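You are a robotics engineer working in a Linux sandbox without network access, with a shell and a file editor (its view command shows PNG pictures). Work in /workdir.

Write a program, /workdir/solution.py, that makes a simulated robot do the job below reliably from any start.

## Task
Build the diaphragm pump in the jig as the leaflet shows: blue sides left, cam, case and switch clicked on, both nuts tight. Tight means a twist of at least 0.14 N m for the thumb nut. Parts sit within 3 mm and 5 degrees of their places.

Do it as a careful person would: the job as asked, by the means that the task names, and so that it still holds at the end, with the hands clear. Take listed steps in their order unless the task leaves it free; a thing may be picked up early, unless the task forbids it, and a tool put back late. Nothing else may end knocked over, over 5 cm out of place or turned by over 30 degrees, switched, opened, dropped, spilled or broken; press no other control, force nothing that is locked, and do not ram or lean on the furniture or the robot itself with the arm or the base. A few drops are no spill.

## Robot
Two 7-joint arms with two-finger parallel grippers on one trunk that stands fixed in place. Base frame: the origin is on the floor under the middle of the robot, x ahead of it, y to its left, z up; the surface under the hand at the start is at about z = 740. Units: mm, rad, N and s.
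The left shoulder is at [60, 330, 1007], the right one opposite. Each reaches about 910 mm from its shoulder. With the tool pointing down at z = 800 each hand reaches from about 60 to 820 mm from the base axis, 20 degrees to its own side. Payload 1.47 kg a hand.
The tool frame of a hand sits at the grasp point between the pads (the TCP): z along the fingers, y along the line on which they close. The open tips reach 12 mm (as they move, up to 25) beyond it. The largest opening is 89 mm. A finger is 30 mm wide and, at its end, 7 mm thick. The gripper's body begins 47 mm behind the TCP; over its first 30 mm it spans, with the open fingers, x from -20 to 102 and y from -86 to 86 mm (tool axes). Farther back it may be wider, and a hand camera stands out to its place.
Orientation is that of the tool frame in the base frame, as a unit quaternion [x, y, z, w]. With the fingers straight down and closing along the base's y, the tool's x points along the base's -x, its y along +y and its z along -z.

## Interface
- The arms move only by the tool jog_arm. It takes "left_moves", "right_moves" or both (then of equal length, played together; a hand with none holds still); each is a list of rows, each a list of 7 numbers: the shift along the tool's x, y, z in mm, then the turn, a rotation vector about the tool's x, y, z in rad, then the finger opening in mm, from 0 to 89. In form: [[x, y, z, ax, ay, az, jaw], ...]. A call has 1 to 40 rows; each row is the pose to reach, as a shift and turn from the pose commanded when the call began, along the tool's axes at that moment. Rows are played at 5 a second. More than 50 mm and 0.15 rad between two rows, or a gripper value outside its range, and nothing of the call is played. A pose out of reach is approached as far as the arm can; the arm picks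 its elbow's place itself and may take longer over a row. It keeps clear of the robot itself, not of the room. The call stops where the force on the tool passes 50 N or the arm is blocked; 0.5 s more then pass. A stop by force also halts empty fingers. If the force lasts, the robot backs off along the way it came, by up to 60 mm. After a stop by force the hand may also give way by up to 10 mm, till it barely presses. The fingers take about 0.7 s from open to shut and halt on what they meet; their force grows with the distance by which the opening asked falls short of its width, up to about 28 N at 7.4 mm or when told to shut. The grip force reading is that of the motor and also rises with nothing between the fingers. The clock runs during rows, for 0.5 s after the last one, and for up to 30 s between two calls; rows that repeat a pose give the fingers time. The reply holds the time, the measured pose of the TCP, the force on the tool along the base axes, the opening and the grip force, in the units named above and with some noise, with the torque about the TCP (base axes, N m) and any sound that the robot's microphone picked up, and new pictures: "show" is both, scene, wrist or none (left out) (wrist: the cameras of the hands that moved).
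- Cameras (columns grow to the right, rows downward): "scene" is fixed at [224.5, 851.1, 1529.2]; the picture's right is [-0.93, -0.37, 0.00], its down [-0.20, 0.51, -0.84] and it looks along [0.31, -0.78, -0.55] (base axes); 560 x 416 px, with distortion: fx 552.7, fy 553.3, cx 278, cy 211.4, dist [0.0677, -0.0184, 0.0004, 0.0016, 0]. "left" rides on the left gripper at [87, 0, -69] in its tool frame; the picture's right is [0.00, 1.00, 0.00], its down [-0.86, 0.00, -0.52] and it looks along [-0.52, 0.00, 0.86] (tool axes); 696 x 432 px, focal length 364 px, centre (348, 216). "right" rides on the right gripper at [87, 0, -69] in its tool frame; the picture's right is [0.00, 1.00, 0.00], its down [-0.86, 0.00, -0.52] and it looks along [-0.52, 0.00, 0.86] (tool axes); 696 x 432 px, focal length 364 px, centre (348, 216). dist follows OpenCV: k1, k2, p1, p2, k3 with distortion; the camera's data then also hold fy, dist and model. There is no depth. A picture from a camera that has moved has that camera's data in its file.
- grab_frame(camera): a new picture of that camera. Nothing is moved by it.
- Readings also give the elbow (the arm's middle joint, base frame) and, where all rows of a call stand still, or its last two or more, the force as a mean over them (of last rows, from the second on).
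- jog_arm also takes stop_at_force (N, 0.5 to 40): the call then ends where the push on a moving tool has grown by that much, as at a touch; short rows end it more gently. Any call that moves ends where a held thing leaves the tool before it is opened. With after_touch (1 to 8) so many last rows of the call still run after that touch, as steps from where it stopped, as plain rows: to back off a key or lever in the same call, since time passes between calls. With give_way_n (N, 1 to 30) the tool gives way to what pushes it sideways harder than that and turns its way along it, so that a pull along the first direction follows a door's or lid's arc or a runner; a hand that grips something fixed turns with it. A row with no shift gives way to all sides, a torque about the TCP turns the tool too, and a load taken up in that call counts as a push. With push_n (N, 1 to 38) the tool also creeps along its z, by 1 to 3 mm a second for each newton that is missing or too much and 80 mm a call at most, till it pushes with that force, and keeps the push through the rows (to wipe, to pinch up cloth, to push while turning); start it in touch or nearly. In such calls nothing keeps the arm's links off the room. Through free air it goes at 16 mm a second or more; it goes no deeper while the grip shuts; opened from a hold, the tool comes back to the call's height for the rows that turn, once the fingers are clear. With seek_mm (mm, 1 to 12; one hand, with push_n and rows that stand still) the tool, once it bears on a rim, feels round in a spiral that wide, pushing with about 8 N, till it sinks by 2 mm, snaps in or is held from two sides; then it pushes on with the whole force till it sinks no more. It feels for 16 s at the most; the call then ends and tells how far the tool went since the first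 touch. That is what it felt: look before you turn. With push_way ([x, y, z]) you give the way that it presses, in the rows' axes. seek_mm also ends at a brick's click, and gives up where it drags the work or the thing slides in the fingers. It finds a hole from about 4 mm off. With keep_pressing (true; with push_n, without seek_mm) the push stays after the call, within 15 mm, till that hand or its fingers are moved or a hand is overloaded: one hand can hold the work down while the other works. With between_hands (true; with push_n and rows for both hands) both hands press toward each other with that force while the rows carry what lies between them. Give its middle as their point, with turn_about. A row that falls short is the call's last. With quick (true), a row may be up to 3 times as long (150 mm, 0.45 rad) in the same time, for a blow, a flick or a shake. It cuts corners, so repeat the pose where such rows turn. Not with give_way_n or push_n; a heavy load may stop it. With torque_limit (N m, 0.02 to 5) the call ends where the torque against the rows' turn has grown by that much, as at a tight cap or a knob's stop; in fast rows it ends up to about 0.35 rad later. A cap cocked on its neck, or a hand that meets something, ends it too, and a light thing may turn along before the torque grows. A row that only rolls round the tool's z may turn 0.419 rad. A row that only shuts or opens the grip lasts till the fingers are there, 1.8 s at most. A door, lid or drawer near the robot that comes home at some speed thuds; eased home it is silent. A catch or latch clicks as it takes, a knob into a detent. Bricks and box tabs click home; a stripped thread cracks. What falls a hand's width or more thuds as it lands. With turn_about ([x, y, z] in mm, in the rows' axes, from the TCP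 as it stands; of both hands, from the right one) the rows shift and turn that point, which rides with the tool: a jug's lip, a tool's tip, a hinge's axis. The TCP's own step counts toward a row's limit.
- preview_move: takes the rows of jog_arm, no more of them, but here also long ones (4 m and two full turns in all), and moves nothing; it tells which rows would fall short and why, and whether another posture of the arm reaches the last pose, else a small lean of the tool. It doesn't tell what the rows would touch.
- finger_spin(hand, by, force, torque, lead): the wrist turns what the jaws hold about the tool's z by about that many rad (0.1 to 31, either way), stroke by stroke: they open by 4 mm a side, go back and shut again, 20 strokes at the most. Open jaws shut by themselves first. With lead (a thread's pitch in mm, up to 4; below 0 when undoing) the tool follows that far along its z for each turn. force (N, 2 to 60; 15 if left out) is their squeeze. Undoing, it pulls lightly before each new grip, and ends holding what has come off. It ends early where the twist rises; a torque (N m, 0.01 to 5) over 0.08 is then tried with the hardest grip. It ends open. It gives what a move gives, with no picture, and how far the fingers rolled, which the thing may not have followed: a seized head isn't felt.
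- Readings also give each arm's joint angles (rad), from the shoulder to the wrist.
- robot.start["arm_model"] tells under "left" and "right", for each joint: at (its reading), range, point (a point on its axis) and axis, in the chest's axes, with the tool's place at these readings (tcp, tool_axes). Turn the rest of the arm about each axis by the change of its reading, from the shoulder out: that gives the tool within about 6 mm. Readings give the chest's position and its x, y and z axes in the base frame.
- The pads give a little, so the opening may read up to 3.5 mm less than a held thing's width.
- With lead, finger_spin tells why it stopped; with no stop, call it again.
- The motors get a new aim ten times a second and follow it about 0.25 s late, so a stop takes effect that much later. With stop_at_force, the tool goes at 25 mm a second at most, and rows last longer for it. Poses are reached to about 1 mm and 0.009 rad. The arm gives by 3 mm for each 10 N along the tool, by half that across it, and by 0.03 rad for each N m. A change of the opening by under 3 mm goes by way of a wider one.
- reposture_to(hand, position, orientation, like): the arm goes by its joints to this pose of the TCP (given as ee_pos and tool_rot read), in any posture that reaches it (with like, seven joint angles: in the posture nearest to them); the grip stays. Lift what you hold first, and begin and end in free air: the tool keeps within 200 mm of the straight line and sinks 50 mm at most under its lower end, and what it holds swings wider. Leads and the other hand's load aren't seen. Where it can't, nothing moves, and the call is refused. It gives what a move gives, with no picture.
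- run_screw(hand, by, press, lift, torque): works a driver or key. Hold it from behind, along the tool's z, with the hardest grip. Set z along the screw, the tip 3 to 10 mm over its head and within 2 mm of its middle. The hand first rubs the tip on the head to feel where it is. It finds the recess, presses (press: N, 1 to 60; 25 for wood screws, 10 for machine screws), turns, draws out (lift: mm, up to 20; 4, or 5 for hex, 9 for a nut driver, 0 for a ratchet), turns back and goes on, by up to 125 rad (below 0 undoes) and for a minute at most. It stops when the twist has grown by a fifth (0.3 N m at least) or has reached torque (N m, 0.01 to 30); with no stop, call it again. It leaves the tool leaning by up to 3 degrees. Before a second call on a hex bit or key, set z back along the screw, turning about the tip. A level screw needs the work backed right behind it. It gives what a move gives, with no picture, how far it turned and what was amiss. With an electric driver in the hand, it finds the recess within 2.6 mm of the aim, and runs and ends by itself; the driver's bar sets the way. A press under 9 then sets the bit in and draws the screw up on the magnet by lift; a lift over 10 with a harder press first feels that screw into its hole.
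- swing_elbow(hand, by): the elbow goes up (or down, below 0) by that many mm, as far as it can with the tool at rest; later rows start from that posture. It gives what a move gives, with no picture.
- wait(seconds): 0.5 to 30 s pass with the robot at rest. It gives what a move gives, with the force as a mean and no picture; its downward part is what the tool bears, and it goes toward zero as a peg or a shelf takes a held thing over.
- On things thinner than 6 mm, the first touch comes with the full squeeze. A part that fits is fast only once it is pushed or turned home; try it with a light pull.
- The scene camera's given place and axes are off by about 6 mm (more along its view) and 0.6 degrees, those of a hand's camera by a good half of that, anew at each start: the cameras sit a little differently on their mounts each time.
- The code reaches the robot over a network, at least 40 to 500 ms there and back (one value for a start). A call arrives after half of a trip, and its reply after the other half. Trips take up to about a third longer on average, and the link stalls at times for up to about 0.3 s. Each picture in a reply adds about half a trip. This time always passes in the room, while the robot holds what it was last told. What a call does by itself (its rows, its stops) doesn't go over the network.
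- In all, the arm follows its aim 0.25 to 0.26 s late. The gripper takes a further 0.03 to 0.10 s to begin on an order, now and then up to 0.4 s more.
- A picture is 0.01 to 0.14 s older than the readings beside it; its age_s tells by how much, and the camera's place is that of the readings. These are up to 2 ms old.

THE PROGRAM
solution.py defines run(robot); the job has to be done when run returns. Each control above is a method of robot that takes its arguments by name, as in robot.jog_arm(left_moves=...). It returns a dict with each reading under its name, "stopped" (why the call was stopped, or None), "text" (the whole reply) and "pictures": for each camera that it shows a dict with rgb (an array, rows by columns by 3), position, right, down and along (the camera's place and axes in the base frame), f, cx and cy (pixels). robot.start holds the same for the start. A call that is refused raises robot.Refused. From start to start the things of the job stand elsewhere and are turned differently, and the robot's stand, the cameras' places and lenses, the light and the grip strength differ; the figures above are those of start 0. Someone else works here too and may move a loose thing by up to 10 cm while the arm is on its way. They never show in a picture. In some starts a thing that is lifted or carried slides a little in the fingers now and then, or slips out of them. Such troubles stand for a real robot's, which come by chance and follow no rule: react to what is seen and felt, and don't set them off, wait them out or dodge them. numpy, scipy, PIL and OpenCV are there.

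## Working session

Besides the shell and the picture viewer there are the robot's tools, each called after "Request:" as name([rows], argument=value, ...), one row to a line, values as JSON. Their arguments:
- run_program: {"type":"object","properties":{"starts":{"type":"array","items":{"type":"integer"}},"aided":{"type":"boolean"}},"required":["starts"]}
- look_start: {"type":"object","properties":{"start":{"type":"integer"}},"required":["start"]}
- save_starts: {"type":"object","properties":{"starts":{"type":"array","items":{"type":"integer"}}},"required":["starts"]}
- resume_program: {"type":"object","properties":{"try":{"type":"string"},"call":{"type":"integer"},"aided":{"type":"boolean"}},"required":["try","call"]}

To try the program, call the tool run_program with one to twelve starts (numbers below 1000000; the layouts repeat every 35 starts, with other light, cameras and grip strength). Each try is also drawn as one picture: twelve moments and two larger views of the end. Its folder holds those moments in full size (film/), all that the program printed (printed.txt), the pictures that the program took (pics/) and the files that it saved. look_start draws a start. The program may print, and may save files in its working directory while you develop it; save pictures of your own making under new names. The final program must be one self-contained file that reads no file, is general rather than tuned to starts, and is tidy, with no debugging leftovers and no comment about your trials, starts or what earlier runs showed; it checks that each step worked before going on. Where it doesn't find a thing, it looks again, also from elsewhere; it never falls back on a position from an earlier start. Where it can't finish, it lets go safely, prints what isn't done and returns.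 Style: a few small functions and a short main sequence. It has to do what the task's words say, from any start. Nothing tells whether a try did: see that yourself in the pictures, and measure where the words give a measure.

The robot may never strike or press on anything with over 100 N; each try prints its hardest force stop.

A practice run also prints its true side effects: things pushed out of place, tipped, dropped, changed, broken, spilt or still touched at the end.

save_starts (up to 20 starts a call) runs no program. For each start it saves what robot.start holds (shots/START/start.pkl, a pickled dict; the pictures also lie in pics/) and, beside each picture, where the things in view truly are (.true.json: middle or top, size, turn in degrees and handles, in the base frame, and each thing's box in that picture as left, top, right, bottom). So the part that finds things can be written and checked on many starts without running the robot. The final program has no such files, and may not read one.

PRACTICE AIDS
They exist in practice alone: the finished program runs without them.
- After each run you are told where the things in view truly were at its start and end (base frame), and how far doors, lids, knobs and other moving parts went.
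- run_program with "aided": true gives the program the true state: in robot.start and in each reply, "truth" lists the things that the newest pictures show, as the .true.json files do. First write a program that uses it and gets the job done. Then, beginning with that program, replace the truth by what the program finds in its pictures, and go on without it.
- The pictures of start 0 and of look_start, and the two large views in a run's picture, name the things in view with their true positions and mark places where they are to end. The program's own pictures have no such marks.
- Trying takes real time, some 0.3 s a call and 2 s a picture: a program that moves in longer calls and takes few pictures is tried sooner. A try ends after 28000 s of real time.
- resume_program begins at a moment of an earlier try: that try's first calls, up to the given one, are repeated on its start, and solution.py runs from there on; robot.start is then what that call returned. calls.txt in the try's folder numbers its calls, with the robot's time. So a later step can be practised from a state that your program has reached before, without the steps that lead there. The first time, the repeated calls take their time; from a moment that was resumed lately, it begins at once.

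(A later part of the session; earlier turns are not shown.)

```bash
cd /workdir && cat src/e_plan.py src/f_work.py
```

```text
# ---------------------------------------------------------------- planning

SPARE = 13                                      # how much wider than a part the fingers come down
MOST_LEAN = 1.1                                 # the most that the hand can lean close to the table
LEANS = (0, 0.15, -0.15, 0.3, -0.3, 0.45, -0.45, 0.6, -0.6)


@dataclass
class Hold:
    """A hand's hold on a part."""
    hand: Hand
    step: Step
    width: float
    tool: np.ndarray                # the tool's pose in the part's frame
    place: np.ndarray               # the part's pose on the table
    cost: float
    goal: np.ndarray = None         # where it is to be set down, if not in its seat
    view: View = None               # the picture taken when the fingers had shut


def effort(hand, gauge, width, tool):
    """What it costs to bring the open fingers to a pose; infinite if the arm or the room falls short."""
    strain = hand.strain(tool)
    room = gauge(apply(tool, gripper_points(width + SPARE, width))) if strain < np.inf else 0
    return strain + 0.2 * (8 - room) ** 2 if room > 1 else np.inf


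def best_first(holds):
    return sorted((hold for hold in holds if hold.cost < np.inf), key=lambda hold: hold.cost)


def seating_holds(hands, gauge, step, place, seat):
    """The holds with which a part can go from its place right to its seat."""
    holds = []
    for hand, grip in product(hands, step.grips):
        tool = grip.tool()
        seating = hand.strain(raised(seat, step.entry + 5) @ tool)
        if seating < np.inf:
            holds += [Hold(hand, step, grip.width, tool, place @ turn, seating + effort(hand, gauge, grip.width, place @ turn @ tool))
                      for turn in step.kind.turns]
    return best_first(holds)


def carrying_holds(hands, gauge, step, place):
    """All holds with which a part can be taken from its place, with a leaning hand if need be."""
    holds = []
    for hand, grip, lean in product(hands, step.kind.grips, LEANS):
        tool = grip.tool(lean)
        holds += [Hold(hand, step, grip.width, tool, place @ turn, effort(hand, gauge, grip.width, place @ turn @ tool))
                  for turn in step.kind.turns]
    return best_first(holds)


def plan_moving(hands, bench, step):
    """A hold on a standing part and a roomy place to set it down at, from where it is easily seated; or None."""
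    gauge, place, seat = bench.gauge(step), bench.loose[step], bench.pump @ step.seat
    for hold, spot in product(carrying_holds(hands, gauge, step, place)[:3], bench.free_spots(step)[:25]):
        turn = hold.hand.heading(spot[:2, 3]) - hold.hand.heading(place[:2, 3])
        for extra in (0, 0.5, -0.5, 1, -1, 1.6, -1.6, 2.3, -2.3, 3.1):
            goal = spot @ pose(yaw=yaw_of(hold.place) + turn + extra)
            if effort(hold.hand, gauge, hold.width, goal @ hold.tool) < 5:
                onward = seating_holds(hands, gauge, step, goal, seat)
                if onward and onward[0].cost < 4.5:
                    return replace(hold, goal=goal)
    return None


def plan_seating(hands, bench, step):
    """The hold to take a standing part to its seat with, or first to a better place; or None."""
    direct = seating_holds(hands, bench.gauge(step), step, bench.loose[step], bench.pump @ step.seat)[:1]
    moving = None if direct and direct[0].cost < 5 else plan_moving(hands, bench, step)
    return direct[0] if direct and (moving is None or direct[0].cost < moving.cost + 4) else moving


def grounded(kind, place):
    """A part's pose, moved so that it rests on the origin."""
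    _, across, up = apply(place, kind.points).T
    return pose(-apply(place, kind.middle)[0], -(across.min() + across.max()) / 2, -up.min()) @ place


def righting_turns(kind, lying, lean):
    """(angle, cost) of turns about y that stand a part up, or lay it on its side if it is upside down, or leave it."""
    fallen = (np.arctan2(-lying[0, 2], lying[2, 2]) + 2.6) % TURN - 2.6
    wanted, steady = (fallen, 0.6 * kind.tipping) if fallen < 2.6 else (fallen - QUARTER, 0.25)
    turn = min(wanted, lean + MOST_LEAN)
    useful = abs(lying[1, 2]) < 0.3 < wanted < turn + steady
    return [(0, 25), (turn, 2 * ((wanted - turn) / steady) ** 2)][:1 + useful]


def righting_holds(hands, gauge, step, place):
    """Holds on a fallen part, with the fingers closing level. Their goals are for a wrist on the origin's +x side."""
    kind, holds, ahead = step.kind, [], place[:3, 2] if tilt_of(place) > 0.3 else place[:3, 0]
    axis = np.linspace((0, 0, kind.waist), (0, 0, kind.height), 10)
    for quarter, lean in product(range(4), (0, 0.1, 0.2, 0.3, 0.45, 0.6)):
        lying = grounded(kind, pose(yaw=quarter * QUARTER - np.arctan2(ahead[1], ahead[0])) @ place)
        width = round(np.ptp(apply(lying, kind.points)[:, 1]))
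        for turn, cost in righting_turns(kind, lying, lean) if width + SPARE < 89 else ():
            turned, tip = grounded(kind, twist([0, 0, 0, 0, turn, 0]) @ lying), tip_reach(width)
            for low, aside in product(np.linspace(1.5, apply(lying, kind.middle)[2], 5)[:-1], range(-14, 15, 1 if turn else 4)):
                tool = inv(lying) @ Grip(0, width, low, aside).tool(lean)
                along, _, deep = apply(inv(tool), axis).T
                depths = np.minimum(15 - np.abs(along), tip - deep).clip(0, 5)
                bite = (depths.mean() + depths.max()) / 2
                drop = max(0, 1.5 - apply(turned @ tool, spots(tip, (-15, 0), (15, 0)))[:, 2].min())
                if bite > 2 and drop < 7:
                    holds += [Hold(hand, step, width, tool, place, goal=raised(turned, drop),
                                   cost=cost + 0.8 * drop + 20 / bite + effort(hand, gauge, width, place @ tool)) for hand in hands]
    return best_first(holds)


def plan_righting(hands, bench, step):
    """A hold on a fallen part and the pose to set it down in; or None."""
    gauge, free = bench.gauge(step), bench.free_spots(step)
    holds = righting_holds(hands, gauge, step, bench.loose[step])
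    for hold in sorted({hold.hand: hold for hold in holds[::-1]}.values(), key=lambda hold: hold.cost):
        goals = [spot @ pose(yaw=hold.hand.heading(spot[:2, 3]) + hold.hand.sign * roll) @ hold.goal
                 for spot, roll in product(free, (3.65, 3.4))]
        costs = [effort(hold.hand, gauge, hold.width, goal @ hold.tool) + 0.005 * rank for rank, goal in enumerate(goals)]
        if min(costs, default=np.inf) < np.inf:
            return replace(hold, goal=goals[np.argmin(costs)])
    return None


# ---------------------------------------------------------------- the work

HOVER = 70
NUT_TORQUE = 0.26                               # N m; a nut counts as tight from 0.14 on
SURVEY = ((440, 220, 0.15, -0.3), (660, 220, 0.15, -0.2), (700, 220, 3.1, 0.5), (680, 30, 2.8, 0.5),
          (570, 40, 2.8, 0.4), (690, 40, 0.15, -0.1), (470, 40, 0.15, -0.3))     # x, y, roll and lean of each look
ROUND_THE_JIG = ((250, 0.2, 0), (180, 0.2, 0.3), (180, 0.9, 0), (190, 1.8, -0.2), (230, 1.8, 0.2), (180, 3, 0))
ROUND_A_PART = ((4.7, 0), (3.2, -0.25), (1.7, 0), (0.2, 0.25))
FEELING = np.r_[np.zeros((1, 3)), ring(1, 0, count=6), ring(2, 0, count=10)]      # where a seat is felt for


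class Fitter:
    """The two hands at the bench."""

    def __init__(self, robot):
        self.hands = [Hand(robot, side) for side in ("left", "right")]
        self.bench, self.busy, self.hold = Bench(), None, None

    def go(self, hand, goal, opening=None, load=25.0):
        """Takes a hand to the goal, with its load clear of all things and the other hand at rest."""
        if self.busy not in (None, hand):
            self.busy.travel(self.busy.rest)
        self.busy = hand
        if hand.twisted and self.hold is None:
            hand.unfold()
        top = TABLE + 90 if self.bench.jig is None else self.bench.top_between(hand.aim, goal)
        hand.travel(goal, top + load + 12, opening)

    def look_at(self, hand, target, distance, roll, lean=0.0):
        lowest = TABLE + 100 if self.bench.jig is None else self.bench.top_between(pose(*target), pose(*target)) + 35
        while hand.facing(target, distance, roll, lean)[2, 3] < lowest:
            distance += 5
        self.go(hand, hand.facing(target, distance, roll, lean), 89)
        return hand.look()

    def sweep(self, turn=0.0):
        """Pictures of the whole table, one after the other, each with its hand."""
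        for hand, (x, y, roll, lean) in product(self.hands, SURVEY):
            yield hand, self.look_at(hand, np.array([x, y * hand.sign, TABLE]), 320, roll + turn, lean)

    def survey(self):
        """Finds the jig, sets the cameras right by it, maps the table and finds the parts."""
        for turn in (0, 1.2):
            seen = list(self.sweep(turn))
            places = grid(np.arange(400, 800, 3), np.arange(-300, 300, 3))
            finds = [find for _, view in seen for find in detect(view, JIG, places)]
            score, guess = max(finds, key=lambda find: find[0], default=(0, None))
            if score > 0.4:
                break
        else:
            raise Stuck("the jig was not found")
        jigs = [self.calibrate(hand, guess) for hand in self.hands[::-1]]
        self.bench.jig = self.bench.pump = pose(*(jigs[0] + jigs[1])[:2, 3] / 2, TABLE, yaw_of(jigs[0] + jigs[1]))
        for hand, view in seen:
            view.mount = hand.mount
        self.bench.chart([view for _, view in seen])
        self.bench.update([view for _, view in seen])
        self.bench.standing = {step for step, place in self.bench.loose.items() if place is not None}

    def calibrate(self, hand, guess):
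        """Finds from pictures of the jig how the hand's camera sits, and returns the jig's pose."""
        for turn in (0, 0.4, 0.8):
            views = [self.look_at(hand, guess[:3, 3] + (0, 0, 25), distance, roll + turn, lean) for distance, roll, lean in ROUND_THE_JIG]
            jig, mount, met = fit(views, JIG.edges, guess, [8, 8, 1, 0.003, 0.003, 0.1], [4, 4, 4, 0.008, 0.008, 0.008],
                                  reaches=(12, 8, 6, 4, 3, 2, 1.5))
            trace_("calibrate", hand.side, untwist(jig), untwist(inv(hand.given_mount) @ mount) * (1, 1, 1, 1e3, 1e3, 1e3), met)
            if met > 0.33:
                hand.mount = mount
                return jig
        raise Stuck(f"the {hand.side} camera did not get a clear sight of the jig")

    def examine(self, step, guess):
        """Looks at a spot from all sides; tells whether the part is there."""
        hand = min(self.hands, key=lambda hand: norm(hand.shoulder[:2] - guess[:2, 3]))
        target, gauge, views = apply(guess, step.kind.middle), self.bench.gauge(step), []
        for roll, lean in ROUND_A_PART:
            for distance in 2 * step.kind.radius + np.arange(140, 300, 10):
                if gauge(apply(raised(hand.facing(target, distance, roll, lean), -20), gripper_points(89, 89))) == 8:
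                    break
            views.append(self.look_at(hand, target, distance, roll, lean))
        self.bench.study(step, views, guess)
        return self.bench.loose[step] is not None

    def search(self, step):
        """Finds out where and how a part lies: where it was last seen, below the busy hand, or anywhere on the table."""
        bench, hand, below = self.bench, self.busy, np.r_[self.busy.tool[:2, 3], TABLE]

        def nearby(turn):
            for roll, lean in ((3, 0.3), (0.8, -0.2)):
                yield hand, self.look_at(hand, below, 280, roll + turn, lean)

        if bench.loose[step] is not None and self.examine(step, bench.loose[step]):
            return
        for looks in (nearby(0), nearby(1.2), self.sweep(), self.sweep(1.2)):
            views = [view for _, view in looks]
            bench.update(views)
            glimpsed = [] if bench.loose[step] is None else [bench.loose[step]]
            if any(self.examine(step, guess) for guess in glimpsed + bench.blots(step, views)):
                return
        raise Stuck(f"the {step.kind.name} was not found")

    def locate(self, hold):
        """Makes sure from above that a part still stands at its place, and notes exactly where."""
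        step, kind, view = hold.step, hold.step.kind, hold.hand.look()
        self.bench.update([view])
        views = self.bench.masked([view])
        starts, found = [hold.place], self.bench.find(step, views, hold.place, 8)
        if found is not None:
            starts.append(min((found @ turn for turn in kind.turns), key=lambda turned: abs(yaw_of(inv(hold.place) @ turned))))
        fits = [fit(views, kind.edges, start, spread(kind, 2, 0.1, 0.001), reaches=(6, 4, 3, 2, 1.5)) for start in starts]
        place, _, met = max(fits, key=lambda result: result[2])
        trace_("hover", untwist(inv(hold.place) @ place), [round(float(f[2]), 2) for f in fits])
        if met < 0.33 or abs(yaw_of(inv(hold.place) @ place)) > 0.15:
            self.bench.standing.discard(step)
            raise Trouble(f"the {kind.name} has been moved")
        hold.place = pose(*place[:2, 3], TABLE, yaw_of(place))
        self.bench.put(step, hold.place, standing=True)

    def take(self, hold):
        """Shuts the fingers on a part and, if it stands, notes how it lies in them."""
        hand, kind, standing = hold.hand, hold.step.kind, hold.step in self.bench.standing
        trace_("plan", kind.name, hand.side, untwist(hold.place)[[0, 1, 5]], "roll", hand.roll(hold.place @ hold.tool), "lean", tilt_of(hold.place @ hold.tool), "cost", hold.cost, "goal", hold.goal is not None and (hold.goal[:3, 3], hold.goal[2, 2].round(2)))
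        self.go(hand, hand.within_reach(raised(hold.place @ hold.tool, HOVER)), hold.width + SPARE)
        if standing:
            self.locate(hold)
        tool = hold.place @ hold.tool
        self.bench.standing.discard(hold.step)
        if hand.lower(raised(tool, kind.height), 6) or hand.lower(tool, 6):
            raise Trouble(f"the fingers met something on the way to the {kind.name}")
        hand.settle(tool, 0.8)
        hand.set_opening(hold.width - 12)
        gripped = hand.holds(hold.width)
        if gripped and standing:
            hold.view = hand.look()
            place, _, met = fit([hold.view], kind.edges, hold.place, spread(kind, 1, 0.2, 0.005), reaches=(5, 3, 2, 1.5))
            trace_("taken", untwist(inv(hold.place) @ place), met, hand.width)
            gripped, hold.tool = met > 0.22, inv(place) @ hold.view.tool
        if not gripped:
            self.let_go(hold)
            raise Trouble(f"the fingers missed the {kind.name}")
        self.bench.put(hold.step, None)
        self.hold = hold

    def check_grip(self, hold, rows_allowed):
        """Checks that the part has not slid in the fingers."""
        kind = hold.step.kind
        rows, alike = slide(hold.view, hold.hand.look(), apply(hold.view.tool @ inv(hold.tool), kind.outline))
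        trace_("carried", rows, alike, hold.hand.width)
        if not hold.hand.holds(hold.width) or abs(rows) > rows_allowed or alike < 0.3:
            raise Trouble(f"the {kind.name} slid in the fingers")

    def let_go(self, hold):
        """Takes the load off, opens the fingers and lifts them clear."""
        hand, self.hold = hold.hand, None
        hand.aim = raised(hand.tool, np.clip(0.3 * hand.reply[hand.side + "_force"][2], 0, 6))
        hand.set_opening(max(hand.width, hold.width) + SPARE if hand.holds() else hold.width + SPARE)
        hand.rise(HOVER)

    def set_down(self, hold, place):
        """Carries the part to a place on the table and lets go of it once it touches."""
        hand, tool = hold.hand, place @ hold.tool
        self.go(hand, raised(tool, 20), load=hold.tool[2, 3] + 5 if hold.view else 110)
        hand.lower(raised(tool, -2), 3)
        held = hand.holds()
        self.let_go(hold)
        self.bench.put(hold.step, place if held else None, standing=held and place is hold.goal and hold.view is not None)

    def make_safe(self):
        """After a mishap: puts back what is left in the fingers, or else lifts them clear."""
        hand, hold = self.busy, self.hold
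        if hold is not None and hand.holds():
            self.set_down(hold, hold.place)
        elif hand.tool[2, 3] < TABLE + 2 * HOVER:
            hand.rise(TABLE + 2 * HOVER - hand.tool[2, 3])
        self.hold = None

    def make_room(self, step):
        """Moves away the nearest loose part that keeps the fingers from this one."""
        gaps = {other: apart(self.bench.loose[other], self.bench.loose[step]) - other.kind.radius - step.kind.radius
                for other in self.bench.standing - {step}}
        for other in sorted(gaps, key=gaps.get):
            hold = plan_moving(self.hands, self.bench, other) if gaps[other] < 60 else None
            if hold is not None:
                self.take(hold)
                self.set_down(hold, hold.goal)
                return
        self.bench.standing.discard(step)
        raise Trouble(f"there is no room to take hold of the {step.kind.name}")

    def insert(self, hold):
        """Carries the part to its seat and lowers it in, feeling for the way where it catches, and clicks it on."""
        hand, step, seat = hold.hand, hold.step, self.bench.pump @ hold.step.seat
        slack = 6.5 if step.kind is NUT else 3.5 if step.clicks else 1.5

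        def gap():
            if not hand.holds(hold.width):
                raise Trouble(f"the {step.kind.name} slipped out of the fingers")
            trace_("gap", untwist(inv(seat) @ hand.tool @ inv(hold.tool)), hand.heard)
            return (hand.tool @ inv(hold.tool))[2, 3] - seat[2, 3]

        self.go(hand, raised(seat, step.entry + 5) @ hold.tool, load=hold.tool[2, 3])
        self.check_grip(hold, 2)
        hand.heard.clear()
        height = step.entry + 3
        for shift in FEELING:
            aim = seat @ pose(*shift)
            hand.settle(raised(aim, height) @ hold.tool)
            hand.lower(raised(aim, -1) @ hold.tool, 4)
            if gap() > slack:
                hand.play([hand.aim] * 4, push_n=7)
            if gap() < slack or "snap" in hand.heard:
                break
            height = gap() + 2
            hand.play([raised(hand.tool, 3.5)] * 2)
            self.check_grip(hold, 5)
        else:
            raise Trouble(f"the {step.kind.name} does not go into its seat")
        for force in (8, 13, 18, 23) if step.clicks else ():
            if "snap" not in hand.heard:
                hand.play([hand.aim] * 5, push_n=force)
                gap()
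        if step.clicks and "snap" not in hand.heard:
            raise Trouble(f"the {step.kind.name} did not click on")

    def spin(self, hold):
        """Spins a nut down its stud, with the finger tips just over the head's boss."""
        hand, seat, self.hold = hold.hand, self.bench.pump @ hold.step.seat, None
        for lead in (0.8, 0.1, 0.1, 0.1, 0.1):
            hand.note(hand.robot.finger_spin(hand=hand.side, by=13, lead=lead, force=25, torque=NUT_TORQUE))
            hand.aim, why = hand.tool, hand.reply["stopped"] or ""
            hand.set_opening(hold.width + 10)
            if "twist" in why:
                return
            if "nothing" in why:
                raise Trouble("the thumb nut came off its stud")
            hand.settle(hand.upright((*seat[:2, 3], seat[2, 3] + 8.5 + tip_reach(hold.width)), hand.roll(hand.tool)))

    def tighten(self, hold):
        """Turns a nut in slow strokes, with a deep grip beside the boss, till it withstands the twist."""
        hand, seat = hold.hand, self.bench.pump @ hold.step.seat
        strokes = [[seat @ grip.tool() @ pose(yaw=angle) for angle in np.arange(-0.4, 0.41, 0.04)]
                   for grip in both_ways([-QUARTER / 2], hold.width, 3.5)]
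        stroke = min(strokes, key=lambda stroke: hand.strain(stroke[0]) + hand.strain(stroke[-1]))
        for _ in range(40):
            hand.travel(raised(stroke[0], 12), opening=hold.width + 10)
            hand.lower(stroke[0], 5)
            hand.set_opening(0)
            if not hand.holds(hold.width):
                self.let_go(hold)
                raise Trouble("the thumb nut came off its stud")
            slack = hand.reply[hand.side + "_wrist_torque"][2]
            stopped = hand.play(stroke, torque_limit=NUT_TORQUE)
            twist_felt = abs(hand.reply[hand.side + "_wrist_torque"][2] - slack)
            trace_("stroke", untwist(inv(stroke[0]) @ hand.tool), twist_felt, stopped)
            if stopped and twist_felt > 0.2:
                return
            hand.set_opening(hold.width + 10)
        raise Stuck("a thumb nut does not get tight")

    def inspect(self, step, hand, turn):
        """Tells from two pictures whether the part sits in its seat, and notes how the pump stands now."""
        seat, roll = self.bench.pump @ step.seat, hand.roll(hand.tool)
        height = max(self.bench.top_between(seat, seat) + 30, seat[2, 3] + step.kind.height + 65)
        views = []
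        for roll in roll + np.sign(2 - roll) * np.array([turn, turn + 1.4]):
            self.go(hand, hand.within_reach(hand.upright((*seat[:2, 3], height), roll)), 89)
            views.append(hand.look())
        seen, _, met = fit(views, step.kind.edges, seat, spread(step.kind, 1.5, 1.5, 0.02), reaches=(8, 6, 4, 3, 2, 1.5))
        off = untwist(inv(self.bench.jig @ step.seat) @ seen)
        trace_("inspect", off * (1, 1, 1, 1e2, 1e2, 1e2), met)
        if met < 0.25 or norm(off[:2]) > 2.8 or not -3.5 < off[2] < 2.2 or norm(off[3:]) > 0.08:
            return False
        for top in [built for built in self.bench.built if built.kind in (CASE, HOLDER, VALVE_PLATE, HEAD)][-1:]:
            seen, _, met = fit(views, top.kind.edges, self.bench.pump @ top.seat, spread(top.kind, 1.5, 1.5, 0.02))
            trace_("pump", untwist(inv(self.bench.pump @ top.seat) @ seen) * (1, 1, 1, 1e2, 1e2, 1e2), met)
            if met > 0.33:
                self.bench.pump = pose(*seen[:2, 3], TABLE, yaw_of(seen))
        return True

    def mount(self, hold):
        """Seats and fastens the part in the fingers. A click or a tight thread proves its seat; else the pictures must."""
        step, bench = hold.step, self.bench
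        self.insert(hold)
        if step.kind is NUT:
            self.spin(hold)
            self.tighten(hold)
        self.let_go(hold)
        del bench.loose[step]
        bench.built.append(step)
        seen = any(self.inspect(step, hold.hand, turn) for turn in (0, 0.5))
        if not (seen or step.clicks or step.kind is NUT):
            bench.put(bench.built.pop(), None)
            raise Trouble(f"the {step.kind.name} does not sit right")

    def advance(self, step):
        """Brings a part one move nearer to its seat: stands it up, gives it room, shifts it, or mounts it."""
        if step not in self.bench.standing:
            self.search(step)
        hold = (plan_seating if step in self.bench.standing else plan_righting)(self.hands, self.bench, step)
        if hold is None:
            self.make_room(step)
        else:
            self.take(hold)
            self.mount(hold) if hold.goal is None else self.set_down(hold, hold.goal)

    def fit_on(self, step):
        """Does one step of the leaflet, with more tries where something goes wrong."""
        for _ in range(16):
            try:
                self.make_safe()
                self.advance(step)
            except Trouble as trouble:
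                print(f"Mishap: {trouble}.")
            if step in self.bench.built:
                return
        raise Stuck(f"the {step.kind.name} could not be fitted")


def run(robot):
    fitter = Fitter(robot)
    try:
        for hand in fitter.hands:
            hand.unfold()
        fitter.survey()
        for step in STEPS:
            fitter.fit_on(step)
        print("The pump is built.")
    except (Trouble, Stuck, robot.Refused) as reason:
        missing = [step.kind.name for step in STEPS if step not in fitter.bench.built]
        print(f"Stopped: {reason}. Not fitted: {', '.join(missing)}.")
    if fitter.busy is not None:
        with suppress(Trouble, robot.Refused):
            fitter.make_safe()
            fitter.busy.travel(fitter.busy.rest, opening=89)
```

```bash
cd /workdir && cat dev/harness.py dev/hook.py dev/x_right.py dev/rs.py dev/sm.sh
```

```text
# ---- dev harness
import pickle, io, base64, zlib, time, traceback
np.set_printoptions(precision=2, suppress=True, linewidth=190)
LOG = open('log.txt', 'w')
def log(*a):
    LOG.write(" ".join(map(str, a)) + "\n"); LOG.flush()
class Proxy:
    def __init__(self, robot, n=0):
        self._r, self.n, self.start, self.Refused, self.last, self.truth = robot, n, robot.start, robot.Refused, robot.start, {}
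        self.told = set()
    def __getattr__(self, name):
        f = getattr(self._r, name)
        def call(**kw):
            self.n += 1
            r = f(**kw)
            if 'left_ee_pos' in r: self.last = r
            if name == 'grab_frame' and r.get('truth'):
                self.truth = r['truth']
                for t in (self.truth['things'] if isinstance(self.truth, dict) else self.truth)[:12]:
                    key = (t['name'], round(t['centre'][0] / 10), round(t['centre'][1] / 10))
                    if abs(t.get('tilt', 0)) > 8 and key not in self.told and t['name'] in NAMES:
                        self.told.add(key); log('   TRUTH', {k: v for k, v in t.items() if k != 'box'})
            side = kw.get('hand') or ('left' if 'left_moves' in kw else 'right' if 'right_moves' in kw else None)
            opts = {k: v for k, v in kw.items() if not k.endswith('_moves') and k != 'hand'}
            if side and name not in ('preview_move', 'reposture_to') and (opts or r.get('stopped') or r.get('heard') or VERBOSE):
                extra = [l for l in r['text'].split('\n') if not l.startswith(('left_', 'right_', 'time_s', 'chest', 'left joints', 'right joints'))]
                extra = [l.replace('; the commanded pose is now the measured one', '') for l in extra]
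                log(f'   #{self.n} t{r["time_s"]:.0f} {name} {side} {opts} pos', np.array(r[side + '_ee_pos']), 'F', np.array(r[side + '_force']), 'T', np.array(r[side + '_wrist_torque']), 'w', r[side + '_width'], 'g', r[side + '_grasp_force'], '|', ' '.join(extra)[:400])
            return r
        return call
VERBOSE = False
NAMES = ('large motor','wobble plate','diaphragm holder','valve plate','blue inlet valve','red outlet valve','pump head','brass cam','crank case','thumb nut','pressure switch')
_robot = [None]
def save(name, obj):
    named = {id(v): k for k, v in globals().items() if isinstance(v, Kind) or (isinstance(v, type) and v.__module__ == Kind.__module__)}
    named.update({id(st): f'STEPS[{i}]' for i, st in enumerate(STEPS)})
    class P(pickle.Pickler):
        def persistent_id(self, o):
            return 'robot' if o is _robot[0] else named.get(id(o))
        def reducer_override(self, o):
            if id(type(o)) in named and not isinstance(o, (Kind, Proxy, Step)):
                return type(o).__new__ if False else object.__new__, (type(o),), {k: v for k, v in o.__dict__.items() if k not in ('colours',) or True}
            return NotImplemented
    b = io.BytesIO(); P(b).dump((_robot[0].n, _n[0], obj))
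    open(f'st_{name}_{_robot[0].n}.pkl', 'wb').write(zlib.compress(b.getvalue(), 1))
    log(f'== saved {name} at call {_robot[0].n}')
def restore(path):
    class U(pickle.Unpickler):
        def persistent_load(self, k):
            return _robot[0] if k == 'robot' else eval(k, globals())
    _robot[0].n, _n[0], obj = U(io.BytesIO(zlib.decompress(open(path, 'rb').read()))).load()
    return obj
_n = [0]
_look = Hand.look
def _logged_look(self, *a, **k):
    v = _look(self, *a, **k); _n[0] += 1
    pickle.dump(dict(side=self.side, pic=dict(rgb=v.rgb.astype('u1'), f=v.focal, cx=v.centre[0] + .5, cy=v.centre[1] + .5), tool=v.tool, mount=v.mount, opening=self.width, truth=_robot[0].truth), open(f'v{_n[0]:03d}.pkl', 'wb'))
    log(f'   view {_n[0]} {self.side} call {_robot[0].n}')
    return v
Hand.look = _logged_look
def wrap(robot):
    _robot[0] = Proxy(robot)
    return _robot[0]

_travel = Hand.travel
_joints = []
def _logged_travel(self, goal, *a, **k):
    j0 = self.reply[self.side + '_joint angles']
    try:
        _travel(self, goal, *a, **k)
        _joints.append(self.reply[self.side + '_joint angles'])
        if self.twisted: log('TWISTED', self.side, _joints[-1], goal[:3, 3], round(self.roll(goal), 2), round(tilt_of(goal), 2))
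    except Trouble:
        log('TRAVEL FAILED', self.side, 'goal', goal[:3, 3], 'roll', self.roll(goal), 'tilt', tilt_of(goal), 'at', self.tool[:3, 3], self.roll(self.tool), tilt_of(self.tool), 'joints', j0, '->', self.reply[self.side + '_joint angles'], self.reply[self.side + '_elbow'], '|', ' '.join(l for l in self.reply['text'].split('\n') if not l.startswith(('left_', 'right_', 'time_s', 'chest'))))
        raise
Hand.travel = _logged_travel

def resume(path, hands=lambda S: S.hands):
    S = restore(path)
    r = _robot[0].wait(seconds=0.5)
    for h in hands(S):
        h.note(r); log('resync', h.side, untwist(inv(h.aim) @ h.tool)); h.aim = h.tool
    return S

def trace_(*a):
    log(f'[{_robot[0].n}]', *[round(float(x), 2) if isinstance(x, (float, np.floating)) else x for x in a])
_print = print
def print(*a, **k):
    log('PRINT', *a); _print(*a, **k)
_fit_on = Fitter.fit_on
def _saved_fit_on(self, step):
    save(f'step{STEPS.index(step)}', self)
    t = time.process_time()
    _fit_on(self, step)
    log(f'== done {step.kind.name}, cpu {time.process_time() - t:.0f}')
Fitter.fit_on = _saved_fit_on
_run = run
def run(robot):
    try:
        _run(wrap(robot))
    except Exception:
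        log(traceback.format_exc()); raise
    if _joints: log('JOINTS', np.min(_joints, 0), np.max(_joints, 0))

KN = {MOTOR:'large motor',WOBBLE:'wobble plate',HOLDER:'diaphragm holder',VALVE_PLATE:'valve plate',BLUE_VALVE:'blue inlet valve',RED_VALVE:'red outlet valve',HEAD:'pump head',CAM:'brass cam',CASE:'crank case',NUT:'thumb nut',SWITCH:'pressure switch'}
def _truth(robot, step, near):
    t = robot.truth; t = t['things'] if isinstance(t, dict) else t
    ts = [x for x in t if x['name'] == KN[step.kind]]
    return min(ts, key=lambda x: norm(np.array(x['centre'][:2]) - near[:2])) if ts else None
def _run(robot):
    F = Fitter(robot); B = F.bench
    rng = np.random.default_rng(int(abs(robot.start['left_ee_pos'][0] * 1000 + robot.start['right_force'][0] * 10)))
    for h in F.hands: h.unfold()
    F.survey()
    save('survey', F)
    for step in [STEPS[i] for i in rng.permutation([0, 2, 3, 6, 9, 10, 11, 1])]:
        try:
            if step not in B.standing: F.search(step)
            hold = plan_moving(F.hands, B, step)
            F.take(hold)
            hand = hold.hand
            spot = B.free_spots(step)[0]
            lean = rng.uniform(0.6, 0.95)
            tool = hand.leaned(hand.upright((*spot[:2, 3], TABLE + rng.uniform(110, 140)), rng.uniform(2.0, 3.6)), lean)
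            F.go(hand, hand.leaned(tool, 0 if hand.slack(tool) < 400 else -0.3), load=hold.tool[2, 3] + 20)
            hand.set_opening(89); F.hold = None
            log('##### DROPPED', step.kind.name)
            for k in range(6):
                try:
                    F.make_safe()
                    F.search(step)
                    t = _truth(robot, step, B.loose[step][:3, 3])
                    log('## FOUND', step.kind.name, 'standing' if step in B.standing else round(np.degrees(np.arccos(B.loose[step][2, 2]))), B.loose[step][:3, 3], 'true', t and (t['centre'], t['tilt']))
                    if step in B.standing: break
                    save(f'fallen{STEPS.index(step)}', F)
                    F.advance.__func__
                    hold = plan_righting(F.hands, B, step)
                    if hold is None: F.make_room(step)
                    else:
                        F.take(hold); log('   width', hold.width, hold.hand.width); F.set_down(hold, hold.goal)
                except Trouble as e:
                    log('## TROUBLE', e)
        except Exception as e:
            log('## EXC', traceback.format_exc()[-400:])
            F.hold = None; F.busy.set_opening(89); F.busy.rise(60)
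import os,sys,glob,json
os.chdir('/tmp')
exec(''.join(open(f).read() for f in sorted(glob.glob('/workdir/src/*.py'))+['/workdir/dev/harness.py']))
def trace_(*a): print(*[round(float(x), 2) if isinstance(x, (float, np.floating)) else x for x in a])
class R_: start={};Refused=Exception
wrap(R_())
os.chdir('/workdir');sys.path.insert(0,'dev')
_t=open('dev/lib.py').read();exec(_t[_t.index('from mont'):])
def state(run,name): return restore(glob.glob(f'runs/{run}/st_{name}_*.pkl')[0])
def vw(run,k,F=None):
    v=load(f'runs/{run}/v{k:03d}.pkl')
    if F: v.mount=[h for h in F.hands if h.side==v.side][0].mount
    return v
def chartpic(B):
    H=B.heights(B.things());return np.ascontiguousarray(np.dstack([np.clip(H*3,0,255),B.mat*90,np.clip(H,0,255)+(H>0)*60]).clip(0,255).astype('u1')[::-1,::-1])
#!/bin/sh
# summary of a batch: sm.sh RUN
for d in /workdir/runs/$1_*; do echo "$(basename $d): done $(grep -c '== done' $d/log.txt)"; grep -n -E 'PRINT|TRUTH|Error|FAILED|pop|thud|crack' $d/log.txt | cut -c1-${2:-170}; done
```

```bash
cd /workdir && for s in 12 21; do echo "=== $s"; grep -E '^##|TWISTED|FAILED|width|force on|plan|TRUTH' runs/029_start$s/log.txt | cut -c1-210; done
```

```text
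=== 12
[84] plan thumb nut right [ 694.94 -112.96   -1.18] roll 1.51 lean 0.0 cost 0.45 goal (array([ 410.23, -124.94,  740.  ]), np.float64(1.0))
##### DROPPED thumb nut
   TRUTH {'name': 'thumb nut', 'centre': [468.0, -92.0, 747.0], 'size': [22.0, 22.0, 14.0], 'yaw': -161.0, 'tilt': 180, 'foot_top_z': [740.0, 754.0]}
## FOUND thumb nut 179 [467.74 -91.76 754.1 ] true ([468.0, -92.0, 747.0], 180)
[115] plan thumb nut right [467.74 -91.76  -0.01] roll 1.24 lean 0.3 cost 13.36 goal (array([381.89,  52.  , 755.52]), np.float64(-0.16))
   width 21 22.0
   TRUTH {'name': 'thumb nut', 'centre': [389.0, 46.0, 751.0], 'size': [22.0, 22.0, 14.0], 'yaw': 110.0, 'tilt': 90, 'foot_top_z': [737.0, 764.0]}
## FOUND thumb nut 90 [382.3  43.3 750.8] true ([389.0, 46.0, 751.0], 90)
[144] plan thumb nut right [382.3  43.3   1.6] roll 3.58 lean 0.2 cost 7.3 goal (array([387.97,  54.23, 741.47]), np.float64(0.96))
   width 22 21.3
   #152 t452 jog_arm right {'stop_at_force': 3} pos [377.3  50.4 767.2] F [-0.2 -0.3  0.6] T [-0.01  0.   -0.02] w 21.3 g 27.3 | stopped in row 7 (right hand): the force on the tool changed by as much as was as
TWISTED left [-1.574, -0.115, 2.276, 2.391, 0.14, 0.679, 1.457] [385.84  55.9  828.73] 4.71 0.0
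## FOUND thumb nut standing [388.65  54.64 740.  ] true ([389.0, 55.0, 747.0], 0)
[172] plan thumb nut right [ 482.13 -180.3    -1.18] roll 1.52 lean 0.0 cost 0.2 goal (array([ 410.23, -124.94,  740.  ]), np.float64(1.0))
##### DROPPED thumb nut
   TRUTH {'name': 'thumb nut', 'centre': [463.0, -111.0, 747.0], 'size': [22.0, 22.0, 14.0], 'yaw': -162.0, 'tilt': 180, 'foot_top_z': [740.0, 754.0]}
## FOUND thumb nut 180 [ 463.34 -111.27  754.09] true ([463.0, -111.0, 747.0], 180)
[205] plan thumb nut right [ 463.34 -111.27   -0.01] roll 1.1 lean 0.3 cost 13.44 goal (array([423.07, 129.81, 755.55]), np.float64(-0.17))
   width 21 21.6
TWISTED left [-1.841, -0.056, 2.335, 2.423, 0.059, 0.682, 1.522] [425.77 134.97 832.65] 4.71 0.0
   TRUTH {'name': 'thumb nut', 'centre': [429.0, 132.0, 751.0], 'size': [22.0, 22.0, 14.0], 'yaw': 128.0, 'tilt': 90, 'foot_top_z': [736.0, 767.0]}
## FOUND thumb nut 91 [423.24 127.1  751.01] true ([429.0, 132.0, 751.0], 90)
[230] plan thumb nut right [423.24 127.1   -1.68] roll 3.38 lean 0.2 cost 7.61 goal (array([428.17, 133.53, 741.56]), np.float64(0.96))
   width 22 21.2
   #237 t733 jog_arm right {'stop_at_force': 3} pos [418.9 126.8 767.4] F [-0.5  0.2  0.5] T [0.03 0.   0.  ] w 21.2 g 28.1 | stopped in row 7 (right hand): the force on the tool changed by as much as was asked
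TWISTED right [1.127, -1.082, -0.979, 2.45, -0.822, 1.52, -2.068] [ 380. -390.  960.] 0.31 0.0
TWISTED left [-1.862, -0.07, 2.354, 2.428, 0.075, 0.668, 1.504] [425.77 134.97 828.77] 4.71 0.0
## FOUND thumb nut standing [428.37 133.33 740.  ] true ([428.0, 134.0, 747.0], 0)
[256] plan crank case left [600.38 143.18  -3.04] roll 0.44 lean 0.0 cost 0.42 goal (array([ 390.23, -124.94,  740.  ]), np.float64(1.0))
##### DROPPED crank case
   TRUTH {'name': 'crank case', 'centre': [482.0, -89.0, 761.0], 'size': [52.0, 52.0, 71.0], 'yaw': 179.0, 'tilt': 123, 'foot_top_z': [711.0, 811.0]}
## FOUND crank case 121 [ 467.9  -115.29  779.6 ] true ([482.0, -89.0, 761.0], 123)
[289] plan crank case right [ 467.9  -115.29    0.18] roll 2.57 lean 0.45 cost 7.93 goal (array([ 544.78, -145.5 ,  758.34]), np.float64(0.84))
   width 68 70.3
   #296 t932 jog_arm right {'stop_at_force': 3} pos [ 551.2 -144.5  768.5] F [ 0.5 -0.1  0.4] T [ 0.02 -0.04  0.  ] w 70.3 g 27.6 | stopped in row 7 (right hand): the force on the tool changed by as much as was
## FOUND crank case standing [ 537.87 -145.62  740.  ] true ([538.0, -146.0, 775.0], 0)
[311] plan motor left [666.04 174.46  -1.61] roll 1.78 lean 0.0 cost 0.33 goal (array([ 410.23, -124.94,  740.  ]), np.float64(1.0))
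##### DROPPED motor
   TRUTH {'name': 'large motor', 'centre': [385.0, -176.0, 758.0], 'size': [35.0, 30.0, 64.0], 'yaw': -57.0, 'tilt': 90, 'foot_top_z': [735.0, 781.0]}
TWISTED right [-1.847, 0.246, 2.265, 2.594, -0.288, 0.726, 1.765] [ 389.49 -178.88  844.48] 4.69 0.0
TWISTED right [-1.983, 0.22, 2.391, 2.608, -0.234, 0.709, 1.719] [ 387.45 -182.89  844.48] 4.69 0.0
TWISTED right [-1.531, -0.257, 1.946, 2.279, 0.264, 1.035, -0.154] [ 408.57 -164.43  840.77] 3.2 0.25
   #486 t1587 jog_arm right {} pos [ 868.8 -257.6  861. ] F [-8.3 -2.1  6.8] T [ 0.06 -0.39  0.1 ] w 85.7 g 0.1 | stops so far: 1, the hardest at 53 N stopped in row 3 (right hand): the force on the tool passed
TRAVEL FAILED right goal [ 859.03 -254.21  837.91] roll 4.692647976875427 tilt 0.40000000000000163 at [ 867.1 -259.4  859.9] 4.704940106998037 0.47240969068238586 joints [-1.274, 1.189, 1.808, 2.583, -1.222, 1.
## TROUBLE the right hand did not get where it was going
## FOUND motor 90 [ 872.09 -244.37  757.73] true ([385.0, -176.0, 758.0], 90)
## TROUBLE there is no room to take hold of the motor
TRAVEL FAILED right goal [ 828.14 -251.02  834.67] roll 4.693096229128191 tilt 0.24000000000000069 at [ 827.5 -251.5  836.5] 4.6925472640943715 0.24693750115179677 joints [-0.379, 1.232, 1.21, 0.911, -1.176, 1.
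## TROUBLE the right hand did not get where it was going
TWISTED right [0.017, 1.166, 0.265, 0.628, -0.271, 1.082, 0.136] [ 836.9  -247.07  864.27] 3.19 0.29
## FOUND motor 91 [ 869.18 -230.8   756.79] true ([385.0, -176.0, 758.0], 90)
## TROUBLE there is no room to take hold of the motor
TRAVEL FAILED right goal [ 825.64 -242.24  833.57] roll 4.693083188330341 tilt 0.24000000000000069 at [ 821.  -242.   831.3] 4.686978050616991 0.22687169034216967 joints [-0.4, 1.414, 1.6, 0.923, -1.562, 1.457,
## TROUBLE the right hand did not get where it was going
## FOUND motor 90 [ 868.63 -224.62  757.73] true ([385.0, -176.0, 758.0], 90)
## TROUBLE there is no room to take hold of the motor
[565] plan pressure switch right [ 670.9  -179.7    -1.18] roll 1.42 lean 0.0 cost 0.29 goal (array([ 410.23, -124.94,  740.  ]), np.float64(1.0))
##### DROPPED pressure switch
   TRUTH {'name': 'pressure switch', 'centre': [483.0, -131.0, 751.0], 'size': [22.0, 22.0, 26.0], 'yaw': 71.0, 'tilt': 90, 'foot_top_z': [735.0, 767.0]}
## FOUND pressure switch 90 [ 496.37 -136.13  750.94] true ([483.0, -131.0, 751.0], 90)
[596] plan pressure switch right [ 496.37 -136.13   -1.65] roll 0.79 lean 0.2 cost 6.38 goal (array([327.67, 113.61, 742.92]), np.float64(0.96))
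   width 22 21.5
## FOUND pressure switch standing [327.25 112.96 740.  ] true ([327.0, 113.0, 753.0], 0)
[621] plan wobble plate right [542.88 -15.12  -0.2 ] roll 0.77 lean 0.0 cost 0.35 goal (array([ 390.23, -104.94,  740.  ]), np.float64(1.0))
##### DROPPED wobble plate
   TRUTH {'name': 'wobble plate', 'centre': [433.0, -125.0, 748.0], 'size': [34.0, 34.0, 17.0], 'yaw': 15.0, 'tilt': 180, 'foot_top_z': [740.0, 757.0]}
## FOUND wobble plate 180 [ 433.23 -124.94  757.1 ] true ([433.0, -125.0, 748.0], 180)
[652] plan wobble plate left [ 433.23 -124.94    0.01] roll 1.01 lean 0.3 cost 11.08 goal (array([ 400.43, -117.48,  760.07]), np.float64(-0.17))
   width 34 33.4
   #661 t2117 jog_arm left {'stop_at_force': 3} pos [ 391.6 -110.9  766.1] F [ 0.8 -0.5  0.9] T [-0.01 -0.02  0.01] w 33.4 g 27.9 | stops so far: 2, the hardest at 53 N stopped in row 7 (left hand): the force o
TWISTED right [-1.312, 0.119, 1.819, 2.443, -0.171, 0.733, 1.662] [ 415.57 -135.44  848.53] 4.67 0.0
## FOUND wobble plate standing [ 388.27 -107.04  740.  ] true ([388.0, -107.0, 748.0], 0)
[680] plan blue inlet valve left [535.61 179.01   1.18] roll 1.49 lean 0.0 cost 0.18 goal (array([370.23, -24.94, 740.  ]), np.float64(1.0))
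##### DROPPED blue inlet valve
   TRUTH {'name': 'blue inlet valve', 'centre': [369.0, -17.0, 748.0], 'size': [14.0, 14.0, 16.0], 'yaw': 106.0, 'tilt': 180, 'foot_top_z': [740.0, 756.0]}
TWISTED right [-1.67, -0.209, 2.478, 2.349, 0.211, 0.639, 1.417] [364.92 -14.16 808.63] 4.71 0.0
## FOUND blue inlet valve 180 [369.3  -17.46 756.01] true ([369.0, -17.0, 748.0], 180)
[714] plan blue inlet valve left [369.3  -17.46  -0.  ] roll 2.18 lean 0.3 cost 9.73 goal (array([ 404.36, -199.67,  750.99]), np.float64(-0.17))
   width 14 13.9
   #721 t2320 jog_arm left {'stop_at_force': 3} pos [ 397.8 -192.1  785.2] F [0.5 1.3 0.9] T [ 0.01 -0.02  0.01] w 13.9 g 28.6 | stops so far: 2, the hardest at 53 N stopped in row 3 (left hand): the force on t
TWISTED right [-2.136, 0.175, 2.431, 2.56, -0.176, 0.717, 1.648] [ 415.3  -221.09  848.81] 4.65 0.0
   TRUTH {'name': 'blue inlet valve', 'centre': [413.0, -196.0, 747.0], 'size': [14.0, 14.0, 16.0], 'yaw': -135.0, 'tilt': 90, 'foot_top_z': [739.0, 755.0]}
## FOUND blue inlet valve 90 [ 407.33 -190.42  747.  ] true ([413.0, -196.0, 747.0], 90)
[740] plan blue inlet valve right [ 407.33 -190.42    0.56] roll 4.26 lean 0.1 cost 8.53 goal (array([447.43,  54.29, 742.54]), np.float64(0.93))
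   width 14 13.6
TWISTED right [-1.454, -0.564, 2.435, 2.292, -2.211, 0.576, 3.049] [434.59  50.73 786.6 ] 3.66 1.1
   #747 t2421 jog_arm right {'stop_at_force': 3} pos [434.8  50.9 765.6] F [0.5 0.5 0. ] T [0.   0.01 0.  ] w 13.6 g 26.9 | stops so far: 2, the hardest at 53 N stopped in row 7 (right hand): the force on the t
TWISTED left [-1.749, -0.318, 2.358, 2.204, 0.326, 0.738, 1.333] [443.52  52.34 822.07] 4.71 0.0
## FOUND blue inlet valve standing [447.26  54.46 740.  ] true ([447.0, 55.0, 748.0], 0)
[767] plan cam right [712.19  -6.58   0.2 ] roll 0.26 lean 0.15 cost 1.78 goal (array([370.23, -24.94, 740.  ]), np.float64(1.0))
##### DROPPED cam
   TRUTH {'name': 'brass cam', 'centre': [450.0, 14.0, 746.0], 'size': [16.0, 16.0, 11.0], 'yaw': 0.0, 'tilt': 180, 'foot_top_z': [740.0, 751.0]}
TWISTED left [-1.634, -0.45, 2.285, 2.096, 0.475, 0.799, 1.236] [444.16  12.88 819.29] 4.71 0.0
## FOUND cam standing [450.24  14.23 740.  ] true ([450.0, 14.0, 746.0], 180)
=== 21
[84] plan thumb nut right [574.87 -74.98  -0.98] roll 1.44 lean 0.0 cost 0.22 goal (array([499.96, -84.59, 740.  ]), np.float64(1.0))
TRAVEL FAILED right goal [499.96 -84.59 858.91] roll 3.2375385950920297 tilt 0.8352865934135101 at [574.9 -74.5 859.1] 1.4962493615128678 0.02332058180303095 joints [-0.515, 1.555, 1.578, 1.686, -1.557, 1.576, 
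## EXC y", line 1054, in go
[96] plan pressure switch right [ 685.99 -173.97   -1.18] roll 1.42 lean 0.0 cost 0.33 goal (array([499.96, -84.59, 740.  ]), np.float64(1.0))
##### DROPPED pressure switch
   TRUTH {'name': 'pressure switch', 'centre': [566.0, -151.0, 751.0], 'size': [22.0, 22.0, 26.0], 'yaw': 83.0, 'tilt': 90, 'foot_top_z': [736.0, 766.0]}
## FOUND pressure switch 90 [ 580.28 -152.44  750.95] true ([566.0, -151.0, 751.0], 90)
[126] plan pressure switch right [ 580.28 -152.44   -1.09] roll 0.45 lean 0.2 cost 6.43 goal (array([517.18,  -5.62, 742.94]), np.float64(0.96))
   width 22 21.7
TWISTED right [-0.77, 1.58, 1.246, 2.463, -2.967, 1.297, 1.656] [505.51  -9.98 786.44] 3.41 1.1
## FOUND pressure switch standing [515.8  -4.8 740. ] true ([516.0, -5.0, 753.0], 0)
[149] plan wobble plate left [695.92 190.3    1.37] roll 1.59 lean 0.0 cost 0.36 goal (array([ 479.96, -124.59,  740.  ]), np.float64(1.0))
##### DROPPED wobble plate
## FOUND wobble plate standing [ 500.56 -144.82  740.  ] true ([501.0, -145.0, 748.0], 0)
[182] plan cam left [676.75 108.37   1.18] roll 1.52 lean 0.0 cost 0.36 goal (array([ 419.96, -124.59,  740.  ]), np.float64(1.0))
TRAVEL FAILED left goal [ 419.96 -124.59  858.41] roll 2.5319907175497662 tilt 0.8854034128308177 at [452.5 -92.  871. ] 2.359347491427747 0.7579732946418236 joints [-0.36, 1.597, 1.628, 1.246, -1.614, 1.616, -
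## EXC py", line 1054, in go
[195] plan thumb nut right [ 709.06 -113.56   -0.39] roll 0.71 lean 0.0 cost 0.75 goal (array([ 399.96, -124.59,  740.  ]), np.float64(1.0))
   TRUTH {'name': 'brass cam', 'centre': [613.0, -19.0, 747.0], 'size': [16.0, 16.0, 11.0], 'yaw': -129.0, 'tilt': 90, 'foot_top_z': [737.0, 758.0]}
##### DROPPED thumb nut
   TRUTH {'name': 'thumb nut', 'centre': [442.0, -90.0, 747.0], 'size': [22.0, 22.0, 14.0], 'yaw': 149.0, 'tilt': 180, 'foot_top_z': [740.0, 754.0]}
## FOUND thumb nut 180 [442.81 -89.69 754.04] true ([442.0, -90.0, 747.0], 180)
[226] plan valve plate right [410.6  -27.41  -1.86] roll 1.0 lean 0.0 cost 0.29 goal (array([ 379.96, -184.59,  740.  ]), np.float64(1.0))
   #236 t596 jog_arm right {'stop_at_force': 3} pos [ 380.7 -184.7  765.4] F [0.2 0.  0.7] T [-0.02  0.02  0.04] w 52.2 g 23.8 | stopped in row 7 (right hand): the force on the tool changed by as much as was as
## FOUND thumb nut 180 [442.47 -89.56 754.07] true ([442.0, -90.0, 747.0], 180)
[252] plan thumb nut right [442.47 -89.56   0.01] roll 4.15 lean 0.3 cost 21.39 goal (array([ 571.11, -165.08,  757.59]), np.float64(-0.17))
   width 21 22.0
TWISTED right [-2.44, -0.386, 2.882, 2.416, -2.669, 0.738, 3.061] [ 556.39 -165.76  786.33] 3.41 1.1
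   TRUTH {'name': 'thumb nut', 'centre': [576.0, -162.0, 751.0], 'size': [22.0, 22.0, 14.0], 'yaw': 92.0, 'tilt': 90, 'foot_top_z': [739.0, 763.0]}
## FOUND thumb nut 90 [ 567.9  -163.57  750.74] true ([576.0, -162.0, 751.0], 90)
[281] plan thumb nut right [ 567.9  -163.57   -2.12] roll 3.29 lean 0.2 cost 7.29 goal (array([397.71,  74.55, 741.46]), np.float64(0.96))
   width 21 21.2
## FOUND thumb nut standing [395.63  74.38 740.  ] true ([396.0, 74.0, 747.0], 0)
[306] plan crank case left [793.79 144.05  -1.42] roll 0.4 lean 0.3 cost 2.54 goal (array([ 479.96, -264.59,  740.  ]), np.float64(1.0))
##### DROPPED crank case
   TRUTH {'name': 'crank case', 'centre': [401.0, -342.0, 766.0], 'size': [52.0, 52.0, 71.0], 'yaw': -43.0, 'tilt': 90, 'foot_top_z': [740.0, 792.0]}
   #323 t838 jog_arm left {} pos [ 464.6 -247.7  918.7] F [ 2.   1.5 -1. ] T [-0.16  0.21 -0.01] w 88.7 g 0.1 | stops so far: 1, the hardest at 74 N stopped in row 17 (right hand): the force on the tool passed 
TRAVEL FAILED left goal [ 421.36 -259.88  913.59] roll 0.8654026917419141 tilt 0.020000000000001104 at [ 464.6 -247.7  918.7] 1.9594020304277455 0.07695860291887009 joints [0.349, 1.292, 1.529, 1.072, -1.44, 1.
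## TROUBLE the left hand was stopped on its way
   #328 t849 jog_arm left {} pos [ 446.4 -237.1  919.1] F [2.2 0.7 0. ] T [-0.1   0.16 -0.03] w 88.7 g 0.0 | stops so far: 2, the hardest at 74 N stopped in row 19 (right hand): the force on the tool passed its
TRAVEL FAILED left goal [ 409.98 -248.65  914.96] roll 0.8661074980321107 tilt 0.059999999999999595 at [ 446.4 -237.1  919.1] 1.8386964779466077 0.07225249786112195 joints [0.248, 1.257, 1.529, 1.246, -1.421, 1
## TROUBLE the left hand was stopped on its way
## EXC }, **options))
[340] plan blue inlet valve left [622.62  82.03   1.18] roll 1.59 lean 0.0 cost 0.27 goal (array([ 479.96, -224.59,  740.  ]), np.float64(1.0))
##### DROPPED blue inlet valve
   TRUTH {'name': 'blue inlet valve', 'centre': [652.0, -178.0, 747.0], 'size': [14.0, 14.0, 16.0], 'yaw': 113.0, 'tilt': 90, 'foot_top_z': [740.0, 754.0]}
## FOUND blue inlet valve 90 [ 659.93 -174.95  746.97] true ([652.0, -178.0, 747.0], 90)
[373] plan blue inlet valve right [ 659.93 -174.95    0.29] roll 1.45 lean 0.0 cost 29.25 goal (array([ 580.36, -172.58,  746.97]), np.float64(-0.0))
   width 16 15.8
   #379 t1006 jog_arm right {'stop_at_force': 3} pos [ 590.3 -164.3  766.6] F [-0.3 -0.3  0.7] T [-0.02  0.   -0.02] w 15.8 g 23.8 | stops so far: 2, the hardest at 74 N stopped in row 7 (right hand): the force
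   TRUTH {'name': 'blue inlet valve', 'centre': [579.0, -165.0, 747.0], 'size': [14.0, 14.0, 16.0], 'yaw': 3.0, 'tilt': 90, 'foot_top_z': [739.0, 755.0]}
## FOUND blue inlet valve 90 [ 579.43 -172.51  746.95] true ([579.0, -165.0, 747.0], 90)
[394] plan blue inlet valve right [ 579.43 -172.51   -0.96] roll 1.81 lean 0.1 cost 8.01 goal (array([ 577.07, -164.73,  742.51]), np.float64(0.93))
   width 14 13.5
   #400 t1064 jog_arm right {'stop_at_force': 3} pos [ 563.7 -165.5  766.7] F [ 0.2 -0.2  0.8] T [ 0.05 -0.02  0.04] w 13.5 g 23.3 | stops so far: 2, the hardest at 74 N stopped in row 7 (right hand): the force
## FOUND blue inlet valve standing [ 575.97 -165.77  740.  ] true ([576.0, -165.0, 748.0], 0)
[415] plan motor right [ 758.02 -101.09   -0.15] roll 0.47 lean 0.15 cost 2.16 goal (array([ 479.96, -244.59,  740.  ]), np.float64(1.0))
##### DROPPED motor
   TRUTH {'name': 'large motor', 'centre': [544.0, -268.0, 758.0], 'size': [35.0, 30.0, 64.0], 'yaw': 56.0, 'tilt': 90, 'foot_top_z': [736.0, 780.0]}
## FOUND motor 87 [873.66 308.69 755.95] true ([544.0, -268.0, 758.0], 90)
## TROUBLE there is no room to take hold of the motor
## FOUND motor 90 [915.1  287.85 756.5 ] true ([544.0, -268.0, 758.0], 90)
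## TROUBLE there is no room to take hold of the motor
## FOUND motor 86 [913.47 289.4  755.08] true ([544.0, -268.0, 758.0], 90)
## TROUBLE there is no room to take hold of the motor
## FOUND motor 88 [915.17 289.95 757.93] true ([544.0, -268.0, 758.0], 90)
## TROUBLE there is no room to take hold of the motor
## FOUND motor 88 [913.72 287.75 757.15] true ([544.0, -268.0, 758.0], 90)
## TROUBLE there is no room to take hold of the motor
## FOUND motor 88 [916.74 288.64 757.96] true ([544.0, -268.0, 758.0], 90)
## TROUBLE there is no room to take hold of the motor
```

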